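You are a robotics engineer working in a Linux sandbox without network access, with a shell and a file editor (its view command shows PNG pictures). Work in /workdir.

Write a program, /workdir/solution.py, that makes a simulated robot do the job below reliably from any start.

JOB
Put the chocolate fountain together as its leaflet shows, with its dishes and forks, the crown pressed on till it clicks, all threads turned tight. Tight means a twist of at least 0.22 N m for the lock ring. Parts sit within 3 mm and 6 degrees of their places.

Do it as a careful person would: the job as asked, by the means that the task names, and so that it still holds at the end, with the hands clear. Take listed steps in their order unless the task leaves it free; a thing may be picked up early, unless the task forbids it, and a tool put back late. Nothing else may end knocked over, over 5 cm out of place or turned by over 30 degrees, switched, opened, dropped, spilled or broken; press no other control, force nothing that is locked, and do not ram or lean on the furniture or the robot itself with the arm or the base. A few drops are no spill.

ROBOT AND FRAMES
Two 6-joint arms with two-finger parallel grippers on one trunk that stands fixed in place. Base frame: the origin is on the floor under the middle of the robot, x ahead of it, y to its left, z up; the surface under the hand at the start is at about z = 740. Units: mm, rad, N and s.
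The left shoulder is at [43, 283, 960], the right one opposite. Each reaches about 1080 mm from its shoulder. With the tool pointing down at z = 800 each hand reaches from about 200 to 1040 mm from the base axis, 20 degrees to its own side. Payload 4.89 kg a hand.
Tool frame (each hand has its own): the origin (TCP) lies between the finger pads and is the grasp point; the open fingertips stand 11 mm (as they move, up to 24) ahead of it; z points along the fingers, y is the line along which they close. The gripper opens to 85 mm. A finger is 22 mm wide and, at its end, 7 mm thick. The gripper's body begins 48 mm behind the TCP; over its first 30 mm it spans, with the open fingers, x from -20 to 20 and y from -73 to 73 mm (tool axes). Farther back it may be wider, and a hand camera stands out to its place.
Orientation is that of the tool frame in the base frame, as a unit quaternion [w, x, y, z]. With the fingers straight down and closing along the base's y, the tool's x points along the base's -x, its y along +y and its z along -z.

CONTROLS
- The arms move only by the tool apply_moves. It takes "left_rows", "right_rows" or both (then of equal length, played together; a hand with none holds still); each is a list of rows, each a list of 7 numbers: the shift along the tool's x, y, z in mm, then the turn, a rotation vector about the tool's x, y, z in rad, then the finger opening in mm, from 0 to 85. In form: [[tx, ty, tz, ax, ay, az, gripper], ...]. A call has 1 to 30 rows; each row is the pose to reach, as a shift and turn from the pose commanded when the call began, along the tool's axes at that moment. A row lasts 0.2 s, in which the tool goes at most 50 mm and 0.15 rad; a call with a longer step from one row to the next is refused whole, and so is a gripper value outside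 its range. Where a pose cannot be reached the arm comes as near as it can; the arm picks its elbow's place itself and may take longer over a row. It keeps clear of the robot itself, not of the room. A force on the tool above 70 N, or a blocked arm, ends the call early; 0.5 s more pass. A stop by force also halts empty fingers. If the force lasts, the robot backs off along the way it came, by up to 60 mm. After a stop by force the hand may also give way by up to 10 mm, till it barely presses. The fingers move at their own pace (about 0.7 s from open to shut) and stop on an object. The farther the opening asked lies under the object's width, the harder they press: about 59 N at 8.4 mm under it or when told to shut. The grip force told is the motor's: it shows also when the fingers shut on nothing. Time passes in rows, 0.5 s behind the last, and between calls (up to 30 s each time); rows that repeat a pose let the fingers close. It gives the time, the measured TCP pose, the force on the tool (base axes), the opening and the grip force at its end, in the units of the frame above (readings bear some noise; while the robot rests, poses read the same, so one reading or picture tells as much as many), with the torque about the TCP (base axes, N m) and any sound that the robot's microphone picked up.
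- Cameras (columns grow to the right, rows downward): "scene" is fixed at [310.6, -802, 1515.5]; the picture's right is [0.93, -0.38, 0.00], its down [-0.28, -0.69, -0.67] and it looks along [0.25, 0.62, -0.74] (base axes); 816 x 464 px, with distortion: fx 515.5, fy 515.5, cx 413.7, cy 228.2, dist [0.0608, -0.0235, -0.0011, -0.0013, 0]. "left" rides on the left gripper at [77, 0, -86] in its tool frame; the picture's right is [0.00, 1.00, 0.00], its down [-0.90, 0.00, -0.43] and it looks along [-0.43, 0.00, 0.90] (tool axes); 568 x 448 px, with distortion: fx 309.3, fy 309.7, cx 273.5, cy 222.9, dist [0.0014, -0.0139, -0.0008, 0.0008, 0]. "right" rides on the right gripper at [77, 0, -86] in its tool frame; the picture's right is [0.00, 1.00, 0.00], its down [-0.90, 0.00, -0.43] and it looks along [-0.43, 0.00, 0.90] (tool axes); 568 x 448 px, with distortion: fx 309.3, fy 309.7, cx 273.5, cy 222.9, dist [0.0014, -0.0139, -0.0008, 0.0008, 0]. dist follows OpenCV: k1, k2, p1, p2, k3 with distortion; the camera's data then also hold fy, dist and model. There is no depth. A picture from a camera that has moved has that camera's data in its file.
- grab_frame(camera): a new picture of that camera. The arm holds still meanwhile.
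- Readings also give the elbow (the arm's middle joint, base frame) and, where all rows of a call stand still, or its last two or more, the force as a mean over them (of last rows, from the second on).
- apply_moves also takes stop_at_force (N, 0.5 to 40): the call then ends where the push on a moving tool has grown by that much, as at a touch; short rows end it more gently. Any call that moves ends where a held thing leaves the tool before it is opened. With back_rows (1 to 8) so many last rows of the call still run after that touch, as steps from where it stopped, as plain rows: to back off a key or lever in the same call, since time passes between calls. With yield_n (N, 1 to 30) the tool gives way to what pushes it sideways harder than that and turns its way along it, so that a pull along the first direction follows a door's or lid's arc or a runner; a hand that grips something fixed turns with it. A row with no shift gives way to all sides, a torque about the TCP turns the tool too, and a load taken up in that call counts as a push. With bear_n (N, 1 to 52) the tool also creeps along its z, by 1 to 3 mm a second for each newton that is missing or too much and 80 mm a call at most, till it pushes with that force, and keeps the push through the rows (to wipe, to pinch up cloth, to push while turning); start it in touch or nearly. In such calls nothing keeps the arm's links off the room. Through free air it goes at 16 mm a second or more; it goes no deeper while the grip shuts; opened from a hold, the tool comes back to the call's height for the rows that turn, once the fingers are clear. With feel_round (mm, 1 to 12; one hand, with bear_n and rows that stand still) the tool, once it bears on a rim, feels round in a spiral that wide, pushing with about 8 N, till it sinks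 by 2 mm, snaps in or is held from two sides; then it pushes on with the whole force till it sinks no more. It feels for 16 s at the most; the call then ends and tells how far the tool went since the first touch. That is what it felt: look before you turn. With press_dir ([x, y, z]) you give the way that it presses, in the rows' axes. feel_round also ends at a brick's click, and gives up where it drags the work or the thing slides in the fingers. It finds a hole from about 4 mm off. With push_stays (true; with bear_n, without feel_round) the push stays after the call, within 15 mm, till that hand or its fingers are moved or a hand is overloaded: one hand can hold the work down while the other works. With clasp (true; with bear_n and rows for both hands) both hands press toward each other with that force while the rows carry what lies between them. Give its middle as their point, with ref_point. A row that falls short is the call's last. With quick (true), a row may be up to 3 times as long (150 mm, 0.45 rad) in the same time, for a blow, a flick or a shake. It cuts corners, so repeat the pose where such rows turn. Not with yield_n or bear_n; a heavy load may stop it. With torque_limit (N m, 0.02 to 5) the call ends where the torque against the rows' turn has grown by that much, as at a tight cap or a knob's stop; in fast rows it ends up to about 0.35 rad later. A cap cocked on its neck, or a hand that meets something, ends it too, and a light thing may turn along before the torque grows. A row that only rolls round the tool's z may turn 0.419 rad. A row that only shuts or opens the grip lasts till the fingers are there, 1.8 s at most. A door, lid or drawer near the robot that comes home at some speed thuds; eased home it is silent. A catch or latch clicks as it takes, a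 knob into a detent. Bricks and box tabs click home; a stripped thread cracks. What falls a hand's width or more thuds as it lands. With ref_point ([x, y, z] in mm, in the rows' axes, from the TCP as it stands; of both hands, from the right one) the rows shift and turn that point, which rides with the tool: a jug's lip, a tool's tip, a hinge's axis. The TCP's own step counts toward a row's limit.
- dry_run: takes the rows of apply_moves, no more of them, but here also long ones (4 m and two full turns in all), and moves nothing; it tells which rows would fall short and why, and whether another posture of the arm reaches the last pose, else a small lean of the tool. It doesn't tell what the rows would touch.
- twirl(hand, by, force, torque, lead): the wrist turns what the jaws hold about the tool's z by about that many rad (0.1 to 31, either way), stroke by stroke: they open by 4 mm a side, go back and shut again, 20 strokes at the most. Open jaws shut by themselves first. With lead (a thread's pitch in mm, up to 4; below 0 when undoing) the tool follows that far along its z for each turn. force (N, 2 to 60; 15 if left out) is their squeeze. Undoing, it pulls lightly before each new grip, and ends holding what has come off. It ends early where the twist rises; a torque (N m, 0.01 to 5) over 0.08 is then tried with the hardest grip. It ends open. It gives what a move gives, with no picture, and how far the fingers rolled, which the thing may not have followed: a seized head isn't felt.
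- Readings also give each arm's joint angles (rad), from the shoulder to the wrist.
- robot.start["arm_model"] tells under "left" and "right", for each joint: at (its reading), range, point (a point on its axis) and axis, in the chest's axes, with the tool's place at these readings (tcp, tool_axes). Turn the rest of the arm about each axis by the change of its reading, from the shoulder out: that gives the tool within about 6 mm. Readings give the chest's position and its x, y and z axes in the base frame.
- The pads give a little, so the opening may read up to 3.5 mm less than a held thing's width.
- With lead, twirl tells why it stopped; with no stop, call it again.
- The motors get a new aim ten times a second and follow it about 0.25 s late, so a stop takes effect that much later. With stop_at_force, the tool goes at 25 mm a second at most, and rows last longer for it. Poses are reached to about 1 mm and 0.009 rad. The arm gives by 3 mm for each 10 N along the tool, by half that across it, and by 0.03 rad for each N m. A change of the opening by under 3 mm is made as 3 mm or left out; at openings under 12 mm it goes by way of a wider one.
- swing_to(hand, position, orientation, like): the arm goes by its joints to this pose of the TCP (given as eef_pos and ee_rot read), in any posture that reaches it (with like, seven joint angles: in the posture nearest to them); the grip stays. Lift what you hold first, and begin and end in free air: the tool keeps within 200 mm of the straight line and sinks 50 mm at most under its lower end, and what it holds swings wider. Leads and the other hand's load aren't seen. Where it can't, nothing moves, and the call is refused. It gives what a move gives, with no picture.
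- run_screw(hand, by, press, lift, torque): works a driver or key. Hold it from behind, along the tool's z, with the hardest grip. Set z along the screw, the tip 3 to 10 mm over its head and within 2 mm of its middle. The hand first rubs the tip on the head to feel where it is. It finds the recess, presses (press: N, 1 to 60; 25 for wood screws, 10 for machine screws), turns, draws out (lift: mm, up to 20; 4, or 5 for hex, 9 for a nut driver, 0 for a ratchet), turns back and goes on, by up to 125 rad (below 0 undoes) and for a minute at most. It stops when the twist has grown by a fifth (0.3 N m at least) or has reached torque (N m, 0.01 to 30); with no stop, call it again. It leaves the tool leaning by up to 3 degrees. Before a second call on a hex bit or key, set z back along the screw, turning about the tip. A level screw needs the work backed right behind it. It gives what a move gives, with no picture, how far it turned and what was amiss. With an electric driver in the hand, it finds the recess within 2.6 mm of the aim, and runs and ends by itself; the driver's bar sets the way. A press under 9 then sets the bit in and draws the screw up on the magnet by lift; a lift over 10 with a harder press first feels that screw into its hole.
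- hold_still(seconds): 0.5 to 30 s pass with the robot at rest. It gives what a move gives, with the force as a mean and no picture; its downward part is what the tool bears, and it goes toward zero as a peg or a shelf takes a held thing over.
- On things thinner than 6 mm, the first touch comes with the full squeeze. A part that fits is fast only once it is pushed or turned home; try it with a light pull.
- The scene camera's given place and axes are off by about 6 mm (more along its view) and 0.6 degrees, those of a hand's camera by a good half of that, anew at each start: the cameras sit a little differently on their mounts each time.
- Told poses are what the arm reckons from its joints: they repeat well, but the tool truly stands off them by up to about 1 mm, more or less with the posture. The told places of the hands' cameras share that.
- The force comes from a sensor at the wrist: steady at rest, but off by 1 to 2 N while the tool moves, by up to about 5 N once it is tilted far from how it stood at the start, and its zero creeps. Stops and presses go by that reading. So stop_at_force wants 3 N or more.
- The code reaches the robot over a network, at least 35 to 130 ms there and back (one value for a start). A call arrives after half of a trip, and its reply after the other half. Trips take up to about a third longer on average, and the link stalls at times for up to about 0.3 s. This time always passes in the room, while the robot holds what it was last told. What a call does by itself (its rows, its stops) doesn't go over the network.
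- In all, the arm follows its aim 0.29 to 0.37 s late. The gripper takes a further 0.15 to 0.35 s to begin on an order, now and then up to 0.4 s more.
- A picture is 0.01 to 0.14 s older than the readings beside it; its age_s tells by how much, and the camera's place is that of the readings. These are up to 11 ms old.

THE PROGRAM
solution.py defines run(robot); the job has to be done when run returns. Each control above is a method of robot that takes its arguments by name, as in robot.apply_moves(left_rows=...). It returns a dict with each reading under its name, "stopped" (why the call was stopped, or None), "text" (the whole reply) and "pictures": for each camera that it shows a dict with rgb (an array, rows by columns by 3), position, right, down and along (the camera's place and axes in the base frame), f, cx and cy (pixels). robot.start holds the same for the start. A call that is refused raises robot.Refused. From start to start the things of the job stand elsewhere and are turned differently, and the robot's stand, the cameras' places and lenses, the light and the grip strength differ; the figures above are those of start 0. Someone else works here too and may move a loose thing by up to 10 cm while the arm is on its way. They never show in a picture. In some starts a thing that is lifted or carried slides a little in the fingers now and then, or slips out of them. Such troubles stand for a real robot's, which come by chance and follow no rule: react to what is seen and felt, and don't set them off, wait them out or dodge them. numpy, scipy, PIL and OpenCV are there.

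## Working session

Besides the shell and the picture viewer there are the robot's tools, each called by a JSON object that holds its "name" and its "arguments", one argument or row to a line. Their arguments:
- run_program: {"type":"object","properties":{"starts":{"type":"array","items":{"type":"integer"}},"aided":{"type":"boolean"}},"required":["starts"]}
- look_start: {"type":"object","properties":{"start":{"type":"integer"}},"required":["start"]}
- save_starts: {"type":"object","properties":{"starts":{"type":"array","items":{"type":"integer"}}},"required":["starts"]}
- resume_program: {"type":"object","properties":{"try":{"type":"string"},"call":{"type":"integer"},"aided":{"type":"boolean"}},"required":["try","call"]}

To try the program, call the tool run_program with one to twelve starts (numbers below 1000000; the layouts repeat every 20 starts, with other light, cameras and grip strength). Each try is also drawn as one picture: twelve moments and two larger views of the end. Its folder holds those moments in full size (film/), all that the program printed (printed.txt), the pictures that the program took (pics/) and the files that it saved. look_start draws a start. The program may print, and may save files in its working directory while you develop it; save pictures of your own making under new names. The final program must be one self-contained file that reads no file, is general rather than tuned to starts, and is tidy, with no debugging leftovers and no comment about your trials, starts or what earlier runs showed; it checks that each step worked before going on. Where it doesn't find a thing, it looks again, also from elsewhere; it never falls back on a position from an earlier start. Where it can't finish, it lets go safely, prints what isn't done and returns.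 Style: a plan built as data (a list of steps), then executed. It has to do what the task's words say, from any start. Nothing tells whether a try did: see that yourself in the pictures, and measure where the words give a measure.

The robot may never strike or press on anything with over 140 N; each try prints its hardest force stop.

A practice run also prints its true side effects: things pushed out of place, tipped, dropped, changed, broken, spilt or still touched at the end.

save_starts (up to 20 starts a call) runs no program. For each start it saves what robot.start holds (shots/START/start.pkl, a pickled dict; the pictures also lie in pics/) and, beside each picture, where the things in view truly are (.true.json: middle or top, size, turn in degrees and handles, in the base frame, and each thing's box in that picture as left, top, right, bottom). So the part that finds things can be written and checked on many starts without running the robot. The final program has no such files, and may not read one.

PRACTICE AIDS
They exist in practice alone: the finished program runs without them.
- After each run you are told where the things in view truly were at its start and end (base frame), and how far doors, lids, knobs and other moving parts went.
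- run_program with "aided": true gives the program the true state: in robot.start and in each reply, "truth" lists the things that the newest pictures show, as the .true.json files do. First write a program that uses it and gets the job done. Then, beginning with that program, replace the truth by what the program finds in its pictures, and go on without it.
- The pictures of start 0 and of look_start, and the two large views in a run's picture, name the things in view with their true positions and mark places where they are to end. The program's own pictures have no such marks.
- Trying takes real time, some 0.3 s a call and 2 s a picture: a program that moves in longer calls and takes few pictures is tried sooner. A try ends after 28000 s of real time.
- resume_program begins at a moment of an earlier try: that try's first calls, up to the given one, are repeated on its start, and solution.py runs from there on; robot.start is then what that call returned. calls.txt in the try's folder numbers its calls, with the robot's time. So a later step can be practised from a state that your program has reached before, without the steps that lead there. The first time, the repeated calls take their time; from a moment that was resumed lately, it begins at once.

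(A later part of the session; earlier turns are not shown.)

View /workdir/tmp/m445.png

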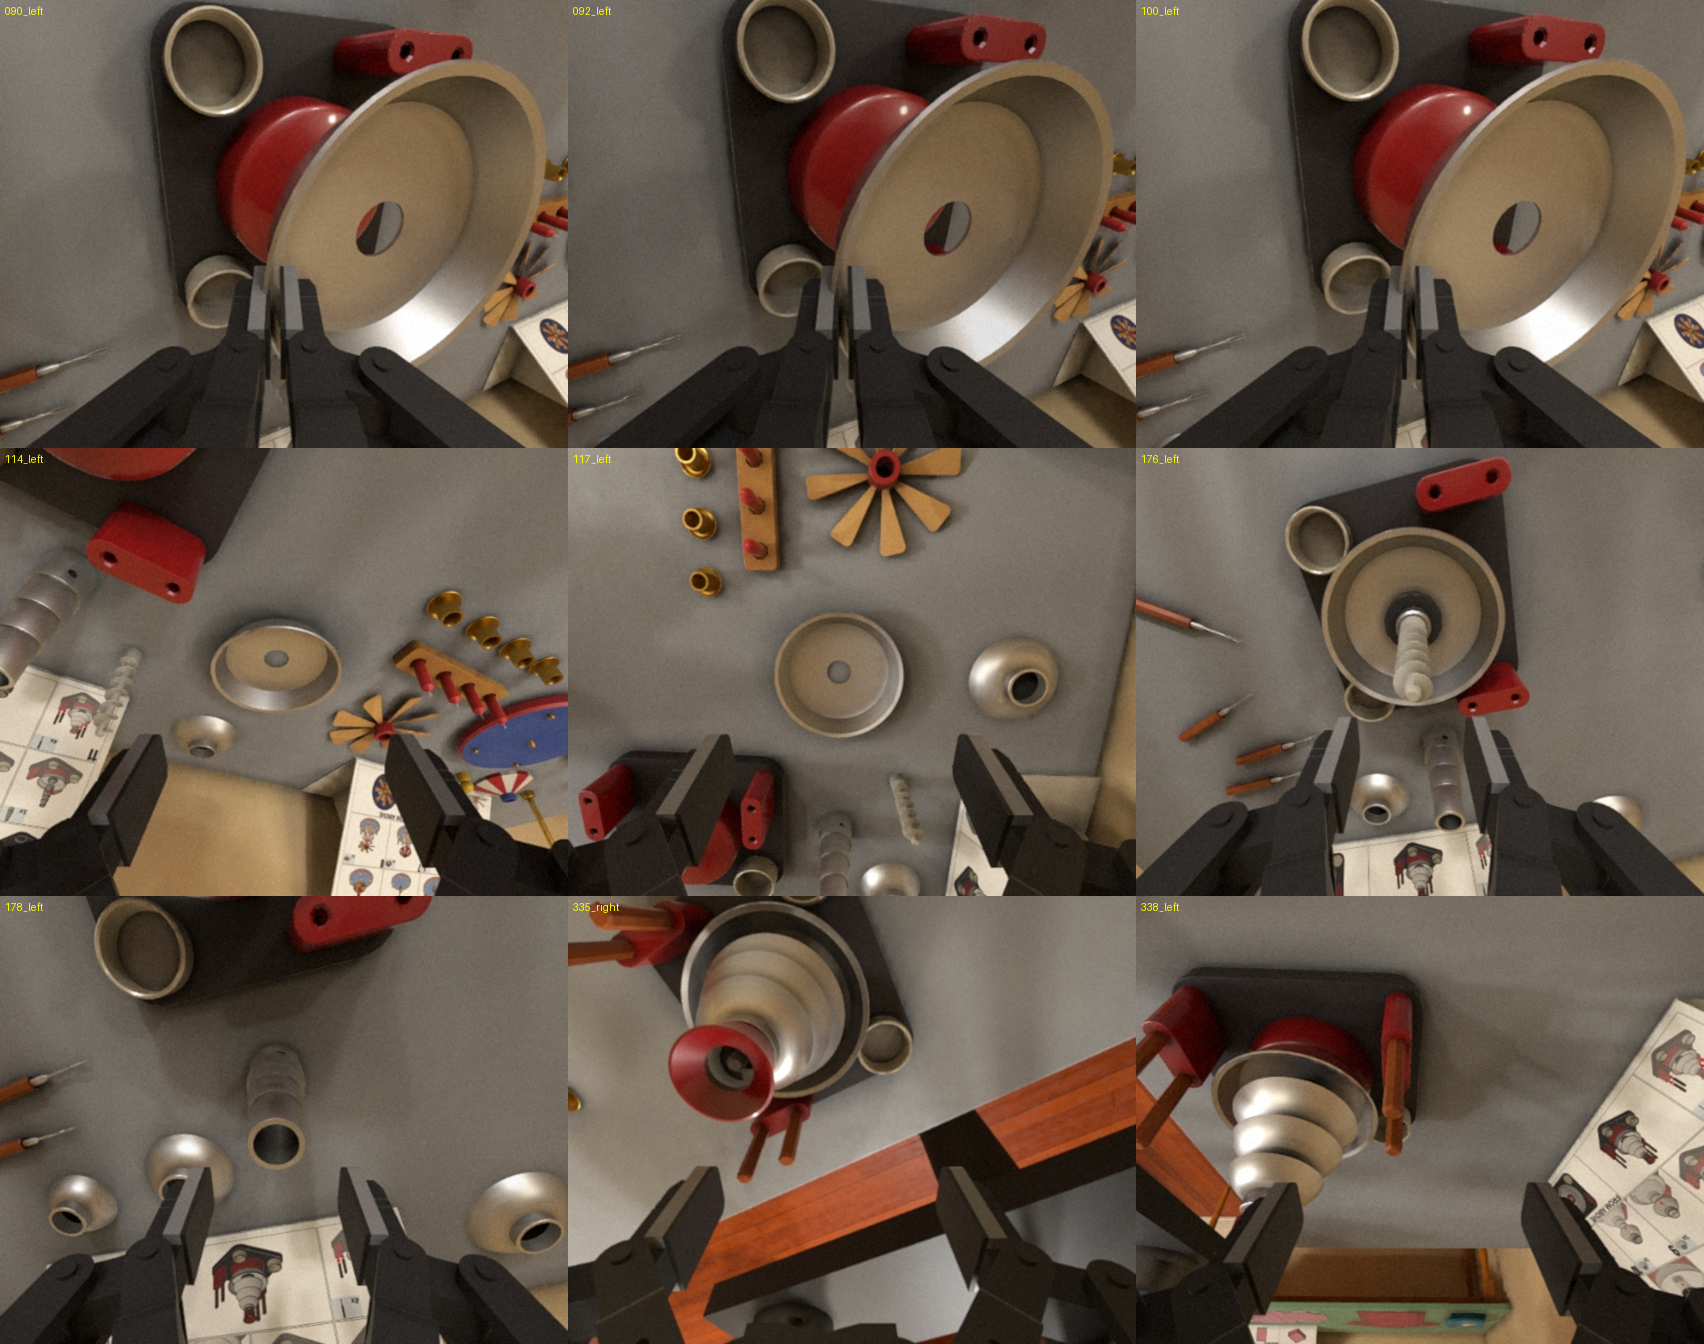

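{"name": "run_program", "arguments": {
  "starts": [450,451,452,453,454,455,456,457,458,459]
}}

```text
start 450: the program ran to its end; ended at 1223 s after 335 calls; force stops 0; side effects: none; picture: runs/057_start450/film.png
truly, at the start (base frame, mm): fountain base middle [566.0, -103.0, 794.0], turned -89.0 degrees; dip dish middle [348.0, -206.0, 757.0], turned 18.0 degrees; dip dish middle [603.0, -481.0, 757.0], turned 175.0 degrees; steel basin middle [548.0, 113.0, 756.0], turned -87.0 degrees; plastic auger middle [671.0, 47.0, 797.0], turned -91.0 degrees; steel tower middle [724.0, -111.0, 806.0], turned -103.0 degrees; large tier middle [811.0, 108.0, 757.0], turned -21.0 degrees; medium tier middle [706.0, -317.0, 756.0], turned -81.0 degrees; small tier middle [708.0, -472.0, 755.0], turned -94.0 degrees; dipping fork middle [398.0, -343.0, 746.0], turned 165.0 degrees; dipping fork middle [504.0, -389.0, 746.0], turned 169.0 degrees; dipping fork middle [565.0, -365.0, 746.0], turned 179.0 degrees; dipping fork middle [612.0, -308.0, 746.0], turned -166.0 degrees; lock ring middle [498.0, -567.0, 747.0], turned 166.0 degrees; fountain crown middle [689.0, -608.0, 752.0], turned -41.0 degrees; fountain leaflet middle [896.0, -214.0, 873.0], turned -89.0 degrees
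truly, at the end (base frame, mm): fountain base middle [564.0, -105.0, 794.0], turned -87.0 degrees; dip dish middle [366.0, -176.0, 757.0], turned 150.0 degrees; dip dish middle [492.0, -26.0, 773.0], turned -88.0 degrees; steel basin middle [548.0, 113.0, 756.0], turned -87.0 degrees; plastic auger middle [671.0, 47.0, 797.0], turned -91.0 degrees; steel tower middle [724.0, -111.0, 806.0], turned -103.0 degrees; large tier middle [811.0, 108.0, 757.0], turned -21.0 degrees; medium tier middle [706.0, -317.0, 756.0], turned -81.0 degrees; small tier middle [708.0, -472.0, 755.0], turned -94.0 degrees; dipping fork middle [398.0, -343.0, 746.0], turned 165.0 degrees; dipping fork middle [504.0, -389.0, 746.0], turned 169.0 degrees; dipping fork middle [565.0, -365.0, 746.0], turned 179.0 degrees; dipping fork middle [612.0, -308.0, 746.0], turned -166.0 degrees; lock ring middle [498.0, -567.0, 747.0], turned 166.0 degrees; fountain crown middle [689.0, -608.0, 752.0], turned -41.0 degrees
done: find the base and the parts
  the dish is not on its seat
  the dish does not go onto its seat
  the dish does not go onto its seat
  the dish does not go onto its seat
  the dish does not go onto its seat
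  the dish does not go onto its seat
  the dish does not go onto its seat
  the dish does not go onto its seat
  the dish does not go onto its seat
  the dish does not go onto its seat
Stopped: the dish does not go onto its seat. Not done: dish 1 into its well; dish 2 into its well; basin over the boss; lock ring onto the boss; lock ring turned tight; auger onto the drive pin; tower over the auger; large tier onto the tower; medium tier onto the tower; small tier onto the tower; crown onto the tower; crown pressed till it clicks; fork 1 into its holder; fork 2 into its holder; fork 3 into its holder; fork 4 into its holder; all looked over

start 451: the program ran to its end; ended at 770 s after 266 calls; force stops 0; side effects: none; picture: runs/057_start451/film.png
truly, at the start (base frame, mm): fountain base middle [601.0, -105.0, 794.0], turned -178.0 degrees; dip dish middle [750.0, -604.0, 757.0], turned 176.0 degrees; dip dish middle [474.0, -341.0, 757.0], turned -161.0 degrees; steel basin middle [604.0, 137.0, 756.0], turned -110.0 degrees; plastic auger middle [800.0, 17.0, 797.0], turned -104.0 degrees; steel tower middle [803.0, -128.0, 806.0], turned -119.0 degrees; large tier middle [803.0, 156.0, 757.0], turned 109.0 degrees; medium tier middle [801.0, -270.0, 756.0], turned -84.0 degrees; small tier middle [548.0, -548.0, 755.0], turned 140.0 degrees; dipping fork middle [547.0, -320.0, 746.0], turned 178.0 degrees; dipping fork middle [615.0, -327.0, 746.0], turned -175.0 degrees; dipping fork middle [661.0, -330.0, 746.0], turned -179.0 degrees; dipping fork middle [720.0, -340.0, 746.0], turned 177.0 degrees; lock ring middle [768.0, -475.0, 747.0], turned -17.0 degrees; fountain crown middle [865.0, -471.0, 752.0], turned -33.0 degrees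; short red candle middle [646.0, 316.0, 771.0], turned -90.0 degrees
truly, at the end (base frame, mm): fountain base middle [600.0, -105.0, 794.0], turned -178.0 degrees; dip dish middle [515.0, -40.0, 773.0], turned 176.0 degrees; dip dish middle [682.0, -34.0, 773.0], turned -116.0 degrees; steel basin middle [600.0, -105.0, 818.0], turned -105.0 degrees; plastic auger middle [600.0, -105.0, 891.0], turned -104.0 degrees; steel tower middle [600.0, -105.0, 885.0], turned -119.0 degrees; large tier middle [601.0, -105.0, 858.0], turned 109.0 degrees; medium tier middle [600.0, -105.0, 889.0], turned -69.0 degrees; small tier middle [601.0, -106.0, 918.0], turned 137.0 degrees; dipping fork middle [697.0, -183.0, 834.0], turned 42.0 degrees; dipping fork middle [508.0, -188.0, 834.0], turned -12.0 degrees; dipping fork middle [507.0, -146.0, 834.0], turned -30.0 degrees; dipping fork middle [695.0, -140.0, 834.0], turned -110.0 degrees; fountain crown middle [600.0, -105.0, 953.0], turned -32.0 degrees
done: find the base and the parts
done: dish 1 into its well
done: dish 2 into its well
  the basin is not where it was
done: basin over the boss
done: lock ring onto the boss
done: lock ring turned tight
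done: auger onto the drive pin
done: tower over the auger
done: large tier onto the tower
done: medium tier onto the tower
done: small tier onto the tower
done: crown onto the tower
done: crown pressed till it clicks
done: fork 1 into its holder
done: fork 2 into its holder
done: fork 3 into its holder
done: fork 4 into its holder
done: all looked over
done: hands clear

start 452: the program ran to its end; ended at 765 s after 261 calls; force stops 0; side effects: none; picture: runs/057_start452/film.png
truly, at the start (base frame, mm): fountain base middle [688.0, 32.0, 794.0], turned -80.0 degrees; dip dish middle [634.0, -479.0, 757.0], turned 97.0 degrees; dip dish middle [701.0, -393.0, 757.0], turned 25.0 degrees; steel basin middle [720.0, 272.0, 756.0], turned -89.0 degrees; plastic auger middle [856.0, 191.0, 797.0], turned -87.0 degrees; steel tower middle [844.0, 254.0, 806.0], turned -106.0 degrees; large tier middle [964.0, 271.0, 757.0], turned -21.0 degrees; medium tier middle [812.0, -413.0, 756.0], turned -16.0 degrees; small tier middle [876.0, -8.0, 755.0], turned 78.0 degrees; dipping fork middle [627.0, -250.0, 746.0], turned 172.0 degrees; dipping fork middle [669.0, -244.0, 746.0], turned -179.0 degrees; dipping fork middle [845.0, -141.0, 746.0], turned 175.0 degrees; dipping fork middle [731.0, -232.0, 746.0], turned 165.0 degrees; lock ring middle [557.0, -157.0, 747.0], turned -129.0 degrees; fountain crown middle [972.0, -367.0, 752.0], turned -158.0 degrees; short red candle middle [696.0, 416.0, 771.0], turned -90.0 degrees
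truly, at the end (base frame, mm): fountain base middle [687.0, 32.0, 794.0], turned -80.0 degrees; dip dish middle [636.0, -62.0, 773.0], turned -173.0 degrees; dip dish middle [606.0, 102.0, 773.0], turned 11.0 degrees; steel basin middle [688.0, 31.0, 818.0], turned -88.0 degrees; plastic auger middle [687.0, 32.0, 891.0], turned -87.0 degrees; steel tower middle [687.0, 32.0, 885.0], turned -106.0 degrees; large tier middle [688.0, 32.0, 858.0], turned -21.0 degrees; medium tier middle [688.0, 33.0, 889.0], turned -16.0 degrees; small tier middle [688.0, 32.0, 918.0], turned 76.0 degrees; dipping fork middle [708.0, 132.0, 834.0], turned -25.0 degrees; dipping fork middle [783.0, -47.0, 834.0], turned 29.0 degrees; dipping fork middle [749.0, 139.0, 834.0], turned -22.0 degrees; dipping fork middle [741.0, -54.0, 834.0], turned 43.0 degrees; lock ring middle [687.0, 32.0, 812.0], turned -140.0 degrees; fountain crown middle [687.0, 32.0, 953.0], turned -156.0 degrees
done: find the base and the parts
done: dish 1 into its well
done: dish 2 into its well
done: basin over the boss
done: lock ring onto the boss
done: lock ring turned tight
done: auger onto the drive pin
done: tower over the auger
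done: large tier onto the tower
done: medium tier onto the tower
done: small tier onto the tower
done: crown onto the tower
done: crown pressed till it clicks
done: fork 1 into its holder
done: fork 2 into its holder
done: fork 3 into its holder
done: fork 4 into its holder
done: all looked over
done: hands clear

start 453: the program ran to its end; ended at 819 s after 279 calls; force stops 0; side effects: none; picture: runs/057_start453/film.png
truly, at the start (base frame, mm): fountain base middle [484.0, 77.0, 794.0], turned -16.0 degrees; dip dish middle [740.0, 13.0, 757.0], turned -174.0 degrees; dip dish middle [482.0, -369.0, 757.0], turned -72.0 degrees; steel basin middle [547.0, 313.0, 756.0], turned -89.0 degrees; plastic auger middle [678.0, 272.0, 797.0], turned -66.0 degrees; steel tower middle [671.0, 337.0, 806.0], turned -17.0 degrees; large tier middle [884.0, 292.0, 757.0], turned -7.0 degrees; medium tier middle [718.0, -179.0, 756.0], turned -177.0 degrees; small tier middle [719.0, -424.0, 755.0], turned -100.0 degrees; dipping fork middle [415.0, -153.0, 746.0], turned -173.0 degrees; dipping fork middle [539.0, -197.0, 746.0], turned -180.0 degrees; dipping fork middle [576.0, -161.0, 746.0], turned -173.0 degrees; dipping fork middle [620.0, -169.0, 746.0], turned -174.0 degrees; lock ring middle [616.0, -285.0, 747.0], turned -155.0 degrees; fountain crown middle [767.0, -319.0, 752.0], turned -26.0 degrees; short red candle middle [546.0, 466.0, 771.0], turned -90.0 degrees
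truly, at the end (base frame, mm): fountain base middle [483.0, 77.0, 794.0], turned -16.0 degrees; dip dish middle [545.0, -12.0, 773.0], turned -98.0 degrees; dip dish middle [385.0, 34.0, 773.0], turned -39.0 degrees; steel basin middle [483.0, 77.0, 818.0], turned -89.0 degrees; plastic auger middle [483.0, 77.0, 891.0], turned -66.0 degrees; steel tower middle [484.0, 77.0, 885.0], turned -17.0 degrees; large tier middle [484.0, 76.0, 858.0], turned -7.0 degrees; medium tier middle [484.0, 77.0, 889.0], turned -177.0 degrees; small tier middle [484.0, 77.0, 918.0], turned -101.0 degrees; dipping fork middle [403.0, 139.0, 834.0], turned 50.0 degrees; dipping fork middle [415.0, 180.0, 834.0], turned 44.0 degrees; dipping fork middle [584.0, 88.0, 834.0], turned 126.0 degrees; dipping fork middle [596.0, 128.0, 834.0], turned 95.0 degrees; lock ring middle [483.0, 77.0, 812.0], turned -168.0 degrees; fountain crown middle [484.0, 77.0, 953.0], turned -21.0 degrees
done: find the base and the parts
  the dish is not where it was
done: dish 1 into its well
done: dish 2 into its well
done: basin over the boss
done: lock ring onto the boss
done: lock ring turned tight
done: auger onto the drive pin
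done: tower over the auger
done: large tier onto the tower
done: medium tier onto the tower
done: small tier onto the tower
done: crown onto the tower
done: crown pressed till it clicks
done: fork 1 into its holder
done: fork 2 into its holder
done: fork 3 into its holder
done: fork 4 into its holder
done: all looked over
done: hands clear

start 454: the program ran to its end; ended at 772 s after 282 calls; force stops 0; side effects: none; picture: runs/057_start454/film.png
truly, at the start (base frame, mm): fountain base middle [651.0, 13.0, 794.0], turned -98.0 degrees; dip dish middle [804.0, -302.0, 757.0], turned -73.0 degrees; dip dish middle [586.0, -454.0, 757.0], turned -30.0 degrees; steel basin middle [601.0, 248.0, 756.0], turned -89.0 degrees; plastic auger middle [758.0, 231.0, 797.0], turned -52.0 degrees; steel tower middle [839.0, 211.0, 806.0], turned 39.0 degrees; large tier middle [866.0, 318.0, 757.0], turned -90.0 degrees; medium tier middle [402.0, -171.0, 756.0], turned 22.0 degrees; small tier middle [810.0, -186.0, 755.0], turned -16.0 degrees; dipping fork middle [524.0, -207.0, 746.0], turned 154.0 degrees; dipping fork middle [621.0, -215.0, 746.0], turned 167.0 degrees; dipping fork middle [679.0, -221.0, 746.0], turned 178.0 degrees; dipping fork middle [728.0, -217.0, 746.0], turned 169.0 degrees; lock ring middle [773.0, -410.0, 747.0], turned -80.0 degrees; fountain crown middle [908.0, -380.0, 752.0], turned -16.0 degrees; short red candle middle [646.0, 416.0, 771.0], turned -90.0 degrees
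truly, at the end (base frame, mm): fountain base middle [651.0, 13.0, 794.0], turned -98.0 degrees; dip dish middle [571.0, -59.0, 773.0], turned -43.0 degrees; dip dish middle [595.0, 105.0, 773.0], turned -60.0 degrees; steel basin middle [651.0, 13.0, 818.0], turned -90.0 degrees; plastic auger middle [650.0, 13.0, 891.0], turned -52.0 degrees; steel tower middle [651.0, 13.0, 885.0], turned 39.0 degrees; large tier middle [651.0, 13.0, 858.0], turned -89.0 degrees; medium tier middle [650.0, 13.0, 889.0], turned 53.0 degrees; small tier middle [650.0, 13.0, 918.0], turned -16.0 degrees; dipping fork middle [702.0, 101.0, 834.0], turned -43.0 degrees; dipping fork middle [743.0, 95.0, 834.0], turned -45.0 degrees; dipping fork middle [675.0, -86.0, 834.0], turned 27.0 degrees; dipping fork middle [716.0, -92.0, 834.0], turned 18.0 degrees; lock ring middle [651.0, 13.0, 812.0], turned -52.0 degrees; fountain crown middle [651.0, 13.0, 953.0], turned -16.0 degrees
done: find the base and the parts
done: dish 1 into its well
done: dish 2 into its well
  the basin slipped out of the fingers
done: basin over the boss
done: lock ring onto the boss
done: lock ring turned tight
done: auger onto the drive pin
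done: tower over the auger
  the large tier slipped out of the fingers
done: large tier onto the tower
done: medium tier onto the tower
done: small tier onto the tower
done: crown onto the tower
done: crown pressed till it clicks
done: fork 1 into its holder
done: fork 2 into its holder
done: fork 3 into its holder
done: fork 4 into its holder
done: all looked over
done: hands clear

start 455: the program ran to its end; ended at 942 s after 330 calls; force stops 0; side effects: none; picture: runs/057_start455/film.png
truly, at the start (base frame, mm): fountain base middle [455.0, 20.0, 794.0], turned 5.0 degrees; dip dish middle [458.0, -427.0, 757.0], turned -178.0 degrees; dip dish middle [629.0, -365.0, 757.0], turned 89.0 degrees; steel basin middle [528.0, 256.0, 756.0], turned -15.0 degrees; plastic auger middle [732.0, 190.0, 797.0], turned -61.0 degrees; steel tower middle [716.0, -7.0, 806.0], turned -44.0 degrees; large tier middle [840.0, 289.0, 757.0], turned 68.0 degrees; medium tier middle [710.0, -177.0, 756.0], turned -102.0 degrees; small tier middle [717.0, -294.0, 755.0], turned -89.0 degrees; dipping fork middle [466.0, -232.0, 746.0], turned -177.0 degrees; dipping fork middle [521.0, -242.0, 746.0], turned 179.0 degrees; dipping fork middle [576.0, -189.0, 746.0], turned -178.0 degrees; dipping fork middle [616.0, -197.0, 746.0], turned -172.0 degrees; lock ring middle [557.0, -455.0, 747.0], turned -135.0 degrees; fountain crown middle [907.0, -325.0, 752.0], turned -89.0 degrees; short red candle middle [546.0, 416.0, 771.0], turned -90.0 degrees
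truly, at the end (base frame, mm): fountain base middle [455.0, 20.0, 794.0], turned 5.0 degrees; dip dish middle [543.0, -42.0, 773.0], turned 152.0 degrees; dip dish middle [378.0, -54.0, 773.0], turned 149.0 degrees; steel basin middle [455.0, 20.0, 818.0], turned 0.0 degrees; plastic auger middle [455.0, 20.0, 891.0], turned -61.0 degrees; steel tower middle [455.0, 20.0, 885.0], turned -44.0 degrees; large tier middle [455.0, 20.0, 858.0], turned 69.0 degrees; medium tier middle [455.0, 21.0, 889.0], turned -86.0 degrees; small tier middle [455.0, 20.0, 918.0], turned -85.0 degrees; dipping fork middle [358.0, 50.0, 834.0], turned 61.0 degrees; dipping fork middle [355.0, 92.0, 834.0], turned 58.0 degrees; dipping fork middle [546.0, 65.0, 834.0], turned 121.0 degrees; dipping fork middle [542.0, 107.0, 834.0], turned -103.0 degrees; lock ring middle [455.0, 20.0, 812.0], turned -140.0 degrees; fountain crown middle [455.0, 20.0, 953.0], turned -84.0 degrees
done: find the base and the parts
done: dish 1 into its well
done: dish 2 into its well
done: basin over the boss
done: lock ring onto the boss
done: lock ring turned tight
done: auger onto the drive pin
done: tower over the auger
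done: large tier onto the tower
done: medium tier onto the tower
done: small tier onto the tower
done: crown onto the tower
done: crown pressed till it clicks
done: fork 1 into its holder
done: fork 2 into its holder
  the fork slipped out of the fingers
done: fork 3 into its holder
  the fork does not go onto its seat
done: fork 4 into its holder
done: all looked over
done: hands clear

start 456: the program ran to its end; ended at 755 s after 260 calls; force stops 0; side effects: none; picture: runs/057_start456/film.png
truly, at the start (base frame, mm): fountain base middle [541.0, -75.0, 794.0], turned -92.0 degrees; dip dish middle [448.0, -425.0, 757.0], turned 79.0 degrees; dip dish middle [341.0, -173.0, 757.0], turned 143.0 degrees; steel basin middle [617.0, 175.0, 756.0], turned -96.0 degrees; plastic auger middle [735.0, 42.0, 797.0], turned -69.0 degrees; steel tower middle [740.0, -54.0, 806.0], turned 39.0 degrees; large tier middle [846.0, 188.0, 757.0], turned -88.0 degrees; medium tier middle [719.0, -307.0, 756.0], turned -86.0 degrees; small tier middle [656.0, -568.0, 755.0], turned 57.0 degrees; dipping fork middle [429.0, -309.0, 746.0], turned -162.0 degrees; dipping fork middle [496.0, -304.0, 746.0], turned 164.0 degrees; dipping fork middle [577.0, -285.0, 746.0], turned -172.0 degrees; dipping fork middle [631.0, -321.0, 746.0], turned 170.0 degrees; lock ring middle [616.0, -460.0, 747.0], turned 54.0 degrees; fountain crown middle [715.0, -430.0, 752.0], turned 119.0 degrees; short red candle middle [546.0, 316.0, 771.0], turned -90.0 degrees
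truly, at the end (base frame, mm): fountain base middle [541.0, -75.0, 794.0], turned -92.0 degrees; dip dish middle [476.0, 9.0, 773.0], turned 63.0 degrees; dip dish middle [471.0, -156.0, 773.0], turned 159.0 degrees; steel basin middle [541.0, -75.0, 818.0], turned -91.0 degrees; plastic auger middle [542.0, -75.0, 891.0], turned -70.0 degrees; steel tower middle [542.0, -76.0, 885.0], turned 39.0 degrees; large tier middle [542.0, -76.0, 858.0], turned -117.0 degrees; medium tier middle [542.0, -75.0, 889.0], turned -71.0 degrees; small tier middle [541.0, -76.0, 918.0], turned 57.0 degrees; dipping fork middle [576.0, -171.0, 834.0], turned 32.0 degrees; dipping fork middle [618.0, -172.0, 834.0], turned 29.0 degrees; dipping fork middle [582.0, 17.0, 834.0], turned -37.0 degrees; dipping fork middle [624.0, 17.0, 834.0], turned -41.0 degrees; lock ring middle [541.0, -75.0, 812.0], turned 65.0 degrees; fountain crown middle [542.0, -76.0, 953.0], turned 119.0 degrees
done: find the base and the parts
done: dish 1 into its well
done: dish 2 into its well
done: basin over the boss
done: lock ring onto the boss
done: lock ring turned tight
done: auger onto the drive pin
done: tower over the auger
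done: large tier onto the tower
done: medium tier onto the tower
done: small tier onto the tower
done: crown onto the tower
done: crown pressed till it clicks
done: fork 1 into its holder
done: fork 2 into its holder
done: fork 3 into its holder
done: fork 4 into its holder
done: all looked over
done: hands clear

start 457: the program ran to its end; ended at 788 s after 273 calls; force stops 0; side effects: none; picture: runs/057_start457/film.png
truly, at the start (base frame, mm): fountain base middle [457.0, 12.0, 794.0], turned -96.0 degrees; dip dish middle [610.0, -479.0, 757.0], turned 155.0 degrees; dip dish middle [435.0, -376.0, 757.0], turned -105.0 degrees; steel basin middle [603.0, 278.0, 756.0], turned -101.0 degrees; plastic auger middle [655.0, 86.0, 797.0], turned -70.0 degrees; steel tower middle [716.0, -51.0, 806.0], turned 177.0 degrees; large tier middle [848.0, 262.0, 757.0], turned -17.0 degrees; medium tier middle [738.0, -182.0, 756.0], turned -91.0 degrees; small tier middle [690.0, -293.0, 755.0], turned -98.0 degrees; dipping fork middle [391.0, -209.0, 746.0], turned 160.0 degrees; dipping fork middle [462.0, -221.0, 746.0], turned 178.0 degrees; dipping fork middle [498.0, -222.0, 746.0], turned -179.0 degrees; dipping fork middle [577.0, -254.0, 746.0], turned 168.0 degrees; lock ring middle [823.0, -377.0, 747.0], turned 42.0 degrees; fountain crown middle [766.0, -463.0, 752.0], turned -102.0 degrees; short red candle middle [546.0, 416.0, 771.0], turned -90.0 degrees
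truly, at the end (base frame, mm): fountain base middle [457.0, 12.0, 794.0], turned -96.0 degrees; dip dish middle [397.0, 101.0, 773.0], turned 155.0 degrees; dip dish middle [380.0, -64.0, 773.0], turned -60.0 degrees; steel basin middle [456.0, 11.0, 818.0], turned -100.0 degrees; plastic auger middle [457.0, 11.0, 891.0], turned -71.0 degrees; steel tower middle [457.0, 11.0, 885.0], turned 179.0 degrees; large tier middle [457.0, 11.0, 858.0], turned -47.0 degrees; medium tier middle [456.0, 11.0, 889.0], turned -91.0 degrees; small tier middle [457.0, 11.0, 918.0], turned -99.0 degrees; dipping fork middle [484.0, -86.0, 834.0], turned 23.0 degrees; dipping fork middle [505.0, 101.0, 834.0], turned -65.0 degrees; dipping fork middle [526.0, -91.0, 834.0], turned 14.0 degrees; dipping fork middle [546.0, 97.0, 834.0], turned -59.0 degrees; fountain crown middle [457.0, 11.0, 953.0], turned -101.0 degrees
done: find the base and the parts
done: dish 1 into its well
done: dish 2 into its well
done: basin over the boss
done: lock ring onto the boss
done: lock ring turned tight
done: auger onto the drive pin
done: tower over the auger
done: large tier onto the tower
done: medium tier onto the tower
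done: small tier onto the tower
done: crown onto the tower
done: crown pressed till it clicks
done: fork 1 into its holder
done: fork 2 into its holder
done: fork 3 into its holder
  the fork has to be set down and taken anew
done: fork 4 into its holder
done: all looked over
done: hands clear

start 458: the program ran to its end; ended at 744 s after 259 calls; force stops 0; side effects: none; picture: runs/057_start458/film.png
truly, at the start (base frame, mm): fountain base middle [618.0, 16.0, 794.0], turned -99.0 degrees; dip dish middle [536.0, -346.0, 757.0], turned 126.0 degrees; dip dish middle [555.0, -457.0, 757.0], turned 18.0 degrees; steel basin middle [539.0, 257.0, 756.0], turned 2.0 degrees; plastic auger middle [729.0, 222.0, 797.0], turned -59.0 degrees; steel tower middle [747.0, 308.0, 806.0], turned -165.0 degrees; large tier middle [857.0, 300.0, 757.0], turned 86.0 degrees; medium tier middle [744.0, -227.0, 756.0], turned -91.0 degrees; small tier middle [826.0, -347.0, 755.0], turned -60.0 degrees; dipping fork middle [473.0, -205.0, 746.0], turned 178.0 degrees; dipping fork middle [538.0, -209.0, 746.0], turned 161.0 degrees; dipping fork middle [606.0, -241.0, 746.0], turned -180.0 degrees; dipping fork middle [656.0, -248.0, 746.0], turned 171.0 degrees; lock ring middle [349.0, -156.0, 747.0], turned -158.0 degrees; fountain crown middle [720.0, -492.0, 752.0], turned 17.0 degrees; short red candle middle [596.0, 416.0, 771.0], turned -90.0 degrees
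truly, at the end (base frame, mm): fountain base middle [618.0, 16.0, 794.0], turned -99.0 degrees; dip dish middle [537.0, -56.0, 773.0], turned 156.0 degrees; dip dish middle [563.0, 108.0, 773.0], turned -12.0 degrees; steel basin middle [617.0, 15.0, 818.0], turned 2.0 degrees; plastic auger middle [617.0, 16.0, 891.0], turned -59.0 degrees; steel tower middle [617.0, 16.0, 885.0], turned -165.0 degrees; large tier middle [617.0, 16.0, 858.0], turned 71.0 degrees; medium tier middle [616.0, 16.0, 889.0], turned -75.0 degrees; small tier middle [617.0, 16.0, 918.0], turned -61.0 degrees; dipping fork middle [711.0, 96.0, 834.0], turned 114.0 degrees; dipping fork middle [681.0, -90.0, 834.0], turned 14.0 degrees; dipping fork middle [640.0, -83.0, 834.0], turned 20.0 degrees; lock ring middle [618.0, 16.0, 812.0], turned -168.0 degrees; fountain crown middle [617.0, 16.0, 953.0], turned 16.0 degrees
done: find the base and the parts
done: dish 1 into its well
done: dish 2 into its well
done: basin over the boss
done: lock ring onto the boss
done: lock ring turned tight
done: auger onto the drive pin
done: tower over the auger
done: large tier onto the tower
done: medium tier onto the tower
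done: small tier onto the tower
done: crown onto the tower
done: crown pressed till it clicks
done: fork 1 into its holder
done: fork 2 into its holder
done: fork 3 into its holder
done: fork 4 into its holder
done: all looked over
done: hands clear

start 459: the program ran to its end; ended at 818 s after 284 calls; force stops 0; side effects: none; picture: runs/057_start459/film.png
truly, at the start (base frame, mm): fountain base middle [650.0, 30.0, 794.0], turned -89.0 degrees; dip dish middle [452.0, -112.0, 757.0], turned -6.0 degrees; dip dish middle [504.0, -441.0, 757.0], turned -130.0 degrees; steel basin middle [671.0, 250.0, 756.0], turned -84.0 degrees; plastic auger middle [855.0, 105.0, 797.0], turned -128.0 degrees; steel tower middle [814.0, -11.0, 806.0], turned -132.0 degrees; large tier middle [923.0, 250.0, 757.0], turned 100.0 degrees; medium tier middle [811.0, -154.0, 756.0], turned -90.0 degrees; small tier middle [937.0, -462.0, 755.0], turned -129.0 degrees; dipping fork middle [542.0, -218.0, 746.0], turned -154.0 degrees; dipping fork middle [618.0, -176.0, 746.0], turned 167.0 degrees; dipping fork middle [677.0, -174.0, 746.0], turned 173.0 degrees; dipping fork middle [728.0, -206.0, 746.0], turned -172.0 degrees; lock ring middle [669.0, -502.0, 747.0], turned 118.0 degrees; fountain crown middle [793.0, -273.0, 752.0], turned -44.0 degrees; short red candle middle [646.0, 416.0, 771.0], turned -90.0 degrees
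truly, at the end (base frame, mm): fountain base middle [588.0, 48.0, 794.0], turned -89.0 degrees; dip dish middle [522.0, -36.0, 773.0], turned -6.0 degrees; dip dish middle [519.0, 130.0, 773.0], turned -159.0 degrees; steel basin middle [588.0, 48.0, 818.0], turned -90.0 degrees; plastic auger middle [589.0, 48.0, 891.0], turned -128.0 degrees; steel tower middle [589.0, 48.0, 885.0], turned -132.0 degrees; large tier middle [589.0, 48.0, 858.0], turned 101.0 degrees; medium tier middle [589.0, 48.0, 889.0], turned -90.0 degrees; small tier middle [589.0, 48.0, 918.0], turned -129.0 degrees; dipping fork middle [670.0, -45.0, 834.0], turned 25.0 degrees; dipping fork middle [628.0, -46.0, 834.0], turned 30.0 degrees; dipping fork middle [625.0, 143.0, 834.0], turned -23.0 degrees; dipping fork middle [666.0, 144.0, 834.0], turned -39.0 degrees; lock ring middle [588.0, 48.0, 812.0], turned 165.0 degrees; fountain crown middle [589.0, 48.0, 953.0], turned -44.0 degrees
done: find the base and the parts
  the fountain is not where it was
done: dish 1 into its well
done: dish 2 into its well
done: basin over the boss
done: lock ring onto the boss
done: lock ring turned tight
done: auger onto the drive pin
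done: tower over the auger
done: large tier onto the tower
done: medium tier onto the tower
done: small tier onto the tower
done: crown onto the tower
done: crown pressed till it clicks
done: fork 1 into its holder
done: fork 2 into its holder
done: fork 3 into its holder
done: fork 4 into its holder
done: all looked over
done: hands clear
```

```bash
cd /workdir && ls runs/057_start450/pics | grep -v json | tr '\n' ' '; echo; sed -n 1,110p runs/057_start450/calls.txt | tr '\n' ';'
```

```text
000_left.png 000_right.png 000_scene.png 003_left.png 006_left.png 008_left.png 011_left.png 014_left.png 016_left.png 019_left.png 022_left.png 026_right.png 028_right.png 031_right.png 033_right.png 036_right.png 038_right.png 041_right.png 044_right.png 047_right.png 050_right.png 055_right.png 064_right.png 067_right.png 069_right.png 072_right.png 074_right.png 077_right.png 079_right.png 082_right.png 084_right.png 086_right.png 089_right.png 091_right.png 093_right.png 096_right.png 099_right.png 103_right.png 105_right.png 113_right.png 126_right.png 129_right.png 131_right.png 135_right.png 139_right.png 146_right.png 159_right.png 161_right.png 164_right.png 167_right.png 171_right.png 178_right.png 191_right.png 193_right.png 196_right.png 199_right.png 203_right.png 210_right.png 223_right.png 225_right.png 227_right.png 230_right.png 234_right.png 241_right.png 254_right.png 256_right.png 258_right.png 261_right.png 266_right.png 272_right.png 285_right.png 287_right.png 289_right.png 292_right.png 297_right.png 303_right.png 316_right.png 318_right.png 320_right.png 323_right.png 327_right.png 334_right.png 347_right.png 349_right.png 351_right.png 354_right.png 358_right.png 365_right.png 
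1 2.7 s apply_moves;2 4.6 s apply_moves;3 4.6 s grab_frame;4 7.5 s apply_moves;5 7.5 s grab_frame;6 10.1 s apply_moves;7 10.2 s grab_frame;8 12.8 s apply_moves;9 12.9 s grab_frame;10 31.4 s apply_moves;11 31.5 s grab_frame;12 33.4 s apply_moves;13 33.4 s grab_frame;14 37.2 s apply_moves;15 37.3 s grab_frame;16 43.8 s apply_moves;17 43.8 s grab_frame;18 52.9 s apply_moves;19 54.1 s apply_moves;20 54.2 s grab_frame;21 56.8 s apply_moves;22 56.8 s grab_frame;23 59.7 s apply_moves;24 59.7 s grab_frame;25 62.1 s apply_moves;26 62.2 s grab_frame;27 80.1 s apply_moves;28 80.2 s grab_frame;29 82.1 s apply_moves;30 82.2 s grab_frame;31 86.0 s apply_moves;32 86.1 s grab_frame;33 92.7 s apply_moves;34 92.7 s grab_frame;35 126.1 s apply_moves;36 126.1 s grab_frame;37 128.0 s apply_moves;38 130.9 s apply_moves;39 130.9 s grab_frame;40 133.8 s apply_moves;41 135.4 s apply_moves;42 139.9 s apply_moves;43 139.9 s grab_frame;44 142.2 s apply_moves;45 147.2 s apply_moves;46 164.9 s apply_moves;47 166.0 s apply_moves;48 167.7 s apply_moves;49 170.1 s apply_moves;50 170.2 s grab_frame;51 174.3 s apply_moves;52 174.4 s grab_frame;53 180.5 s apply_moves;54 180.5 s grab_frame;55 186.8 s apply_moves;56 186.9 s grab_frame;57 191.8 s apply_moves;58 191.8 s grab_frame;59 211.5 s apply_moves;60 211.5 s grab_frame;61 215.1 s apply_moves;62 215.1 s grab_frame;63 247.7 s apply_moves;64 247.8 s grab_frame;65 251.9 s apply_moves;66 251.9 s grab_frame;67 258.1 s apply_moves;68 258.1 s grab_frame;69 291.2 s apply_moves;70 291.3 s grab_frame;71 296.9 s apply_moves;72 296.9 s grab_frame;73 301.4 s apply_moves;74 301.4 s grab_frame;75 335.7 s apply_moves;76 335.8 s grab_frame;77 337.2 s apply_moves;78 340.1 s apply_moves;79 340.1 s grab_frame;80 343.0 s apply_moves;81 344.6 s apply_moves;82 347.0 s apply_moves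;83 347.1 s grab_frame;84 349.1 s apply_moves;85 349.1 s grab_frame;86 351.0 s apply_moves;87 355.2 s apply_moves;88 372.5 s apply_moves;89 373.5 s apply_moves;90 376.2 s apply_moves;91 376.2 s grab_frame;92 378.7 s apply_moves;93 382.9 s apply_moves;94 400.1 s apply_moves;95 401.2 s apply_moves;96 403.9 s apply_moves;97 404.7 s apply_moves;98 407.1 s apply_moves;99 411.8 s apply_moves;100 413.2 s apply_moves;101 415.1 s apply_moves;102 418.1 s apply_moves;103 418.1 s grab_frame;104 423.3 s apply_moves;105 423.4 s grab_frame;106 441.8 s apply_moves;107 441.9 s grab_frame;108 443.1 s apply_moves;109 446.0 s apply_moves;110 446.1 s grab_frame;
```

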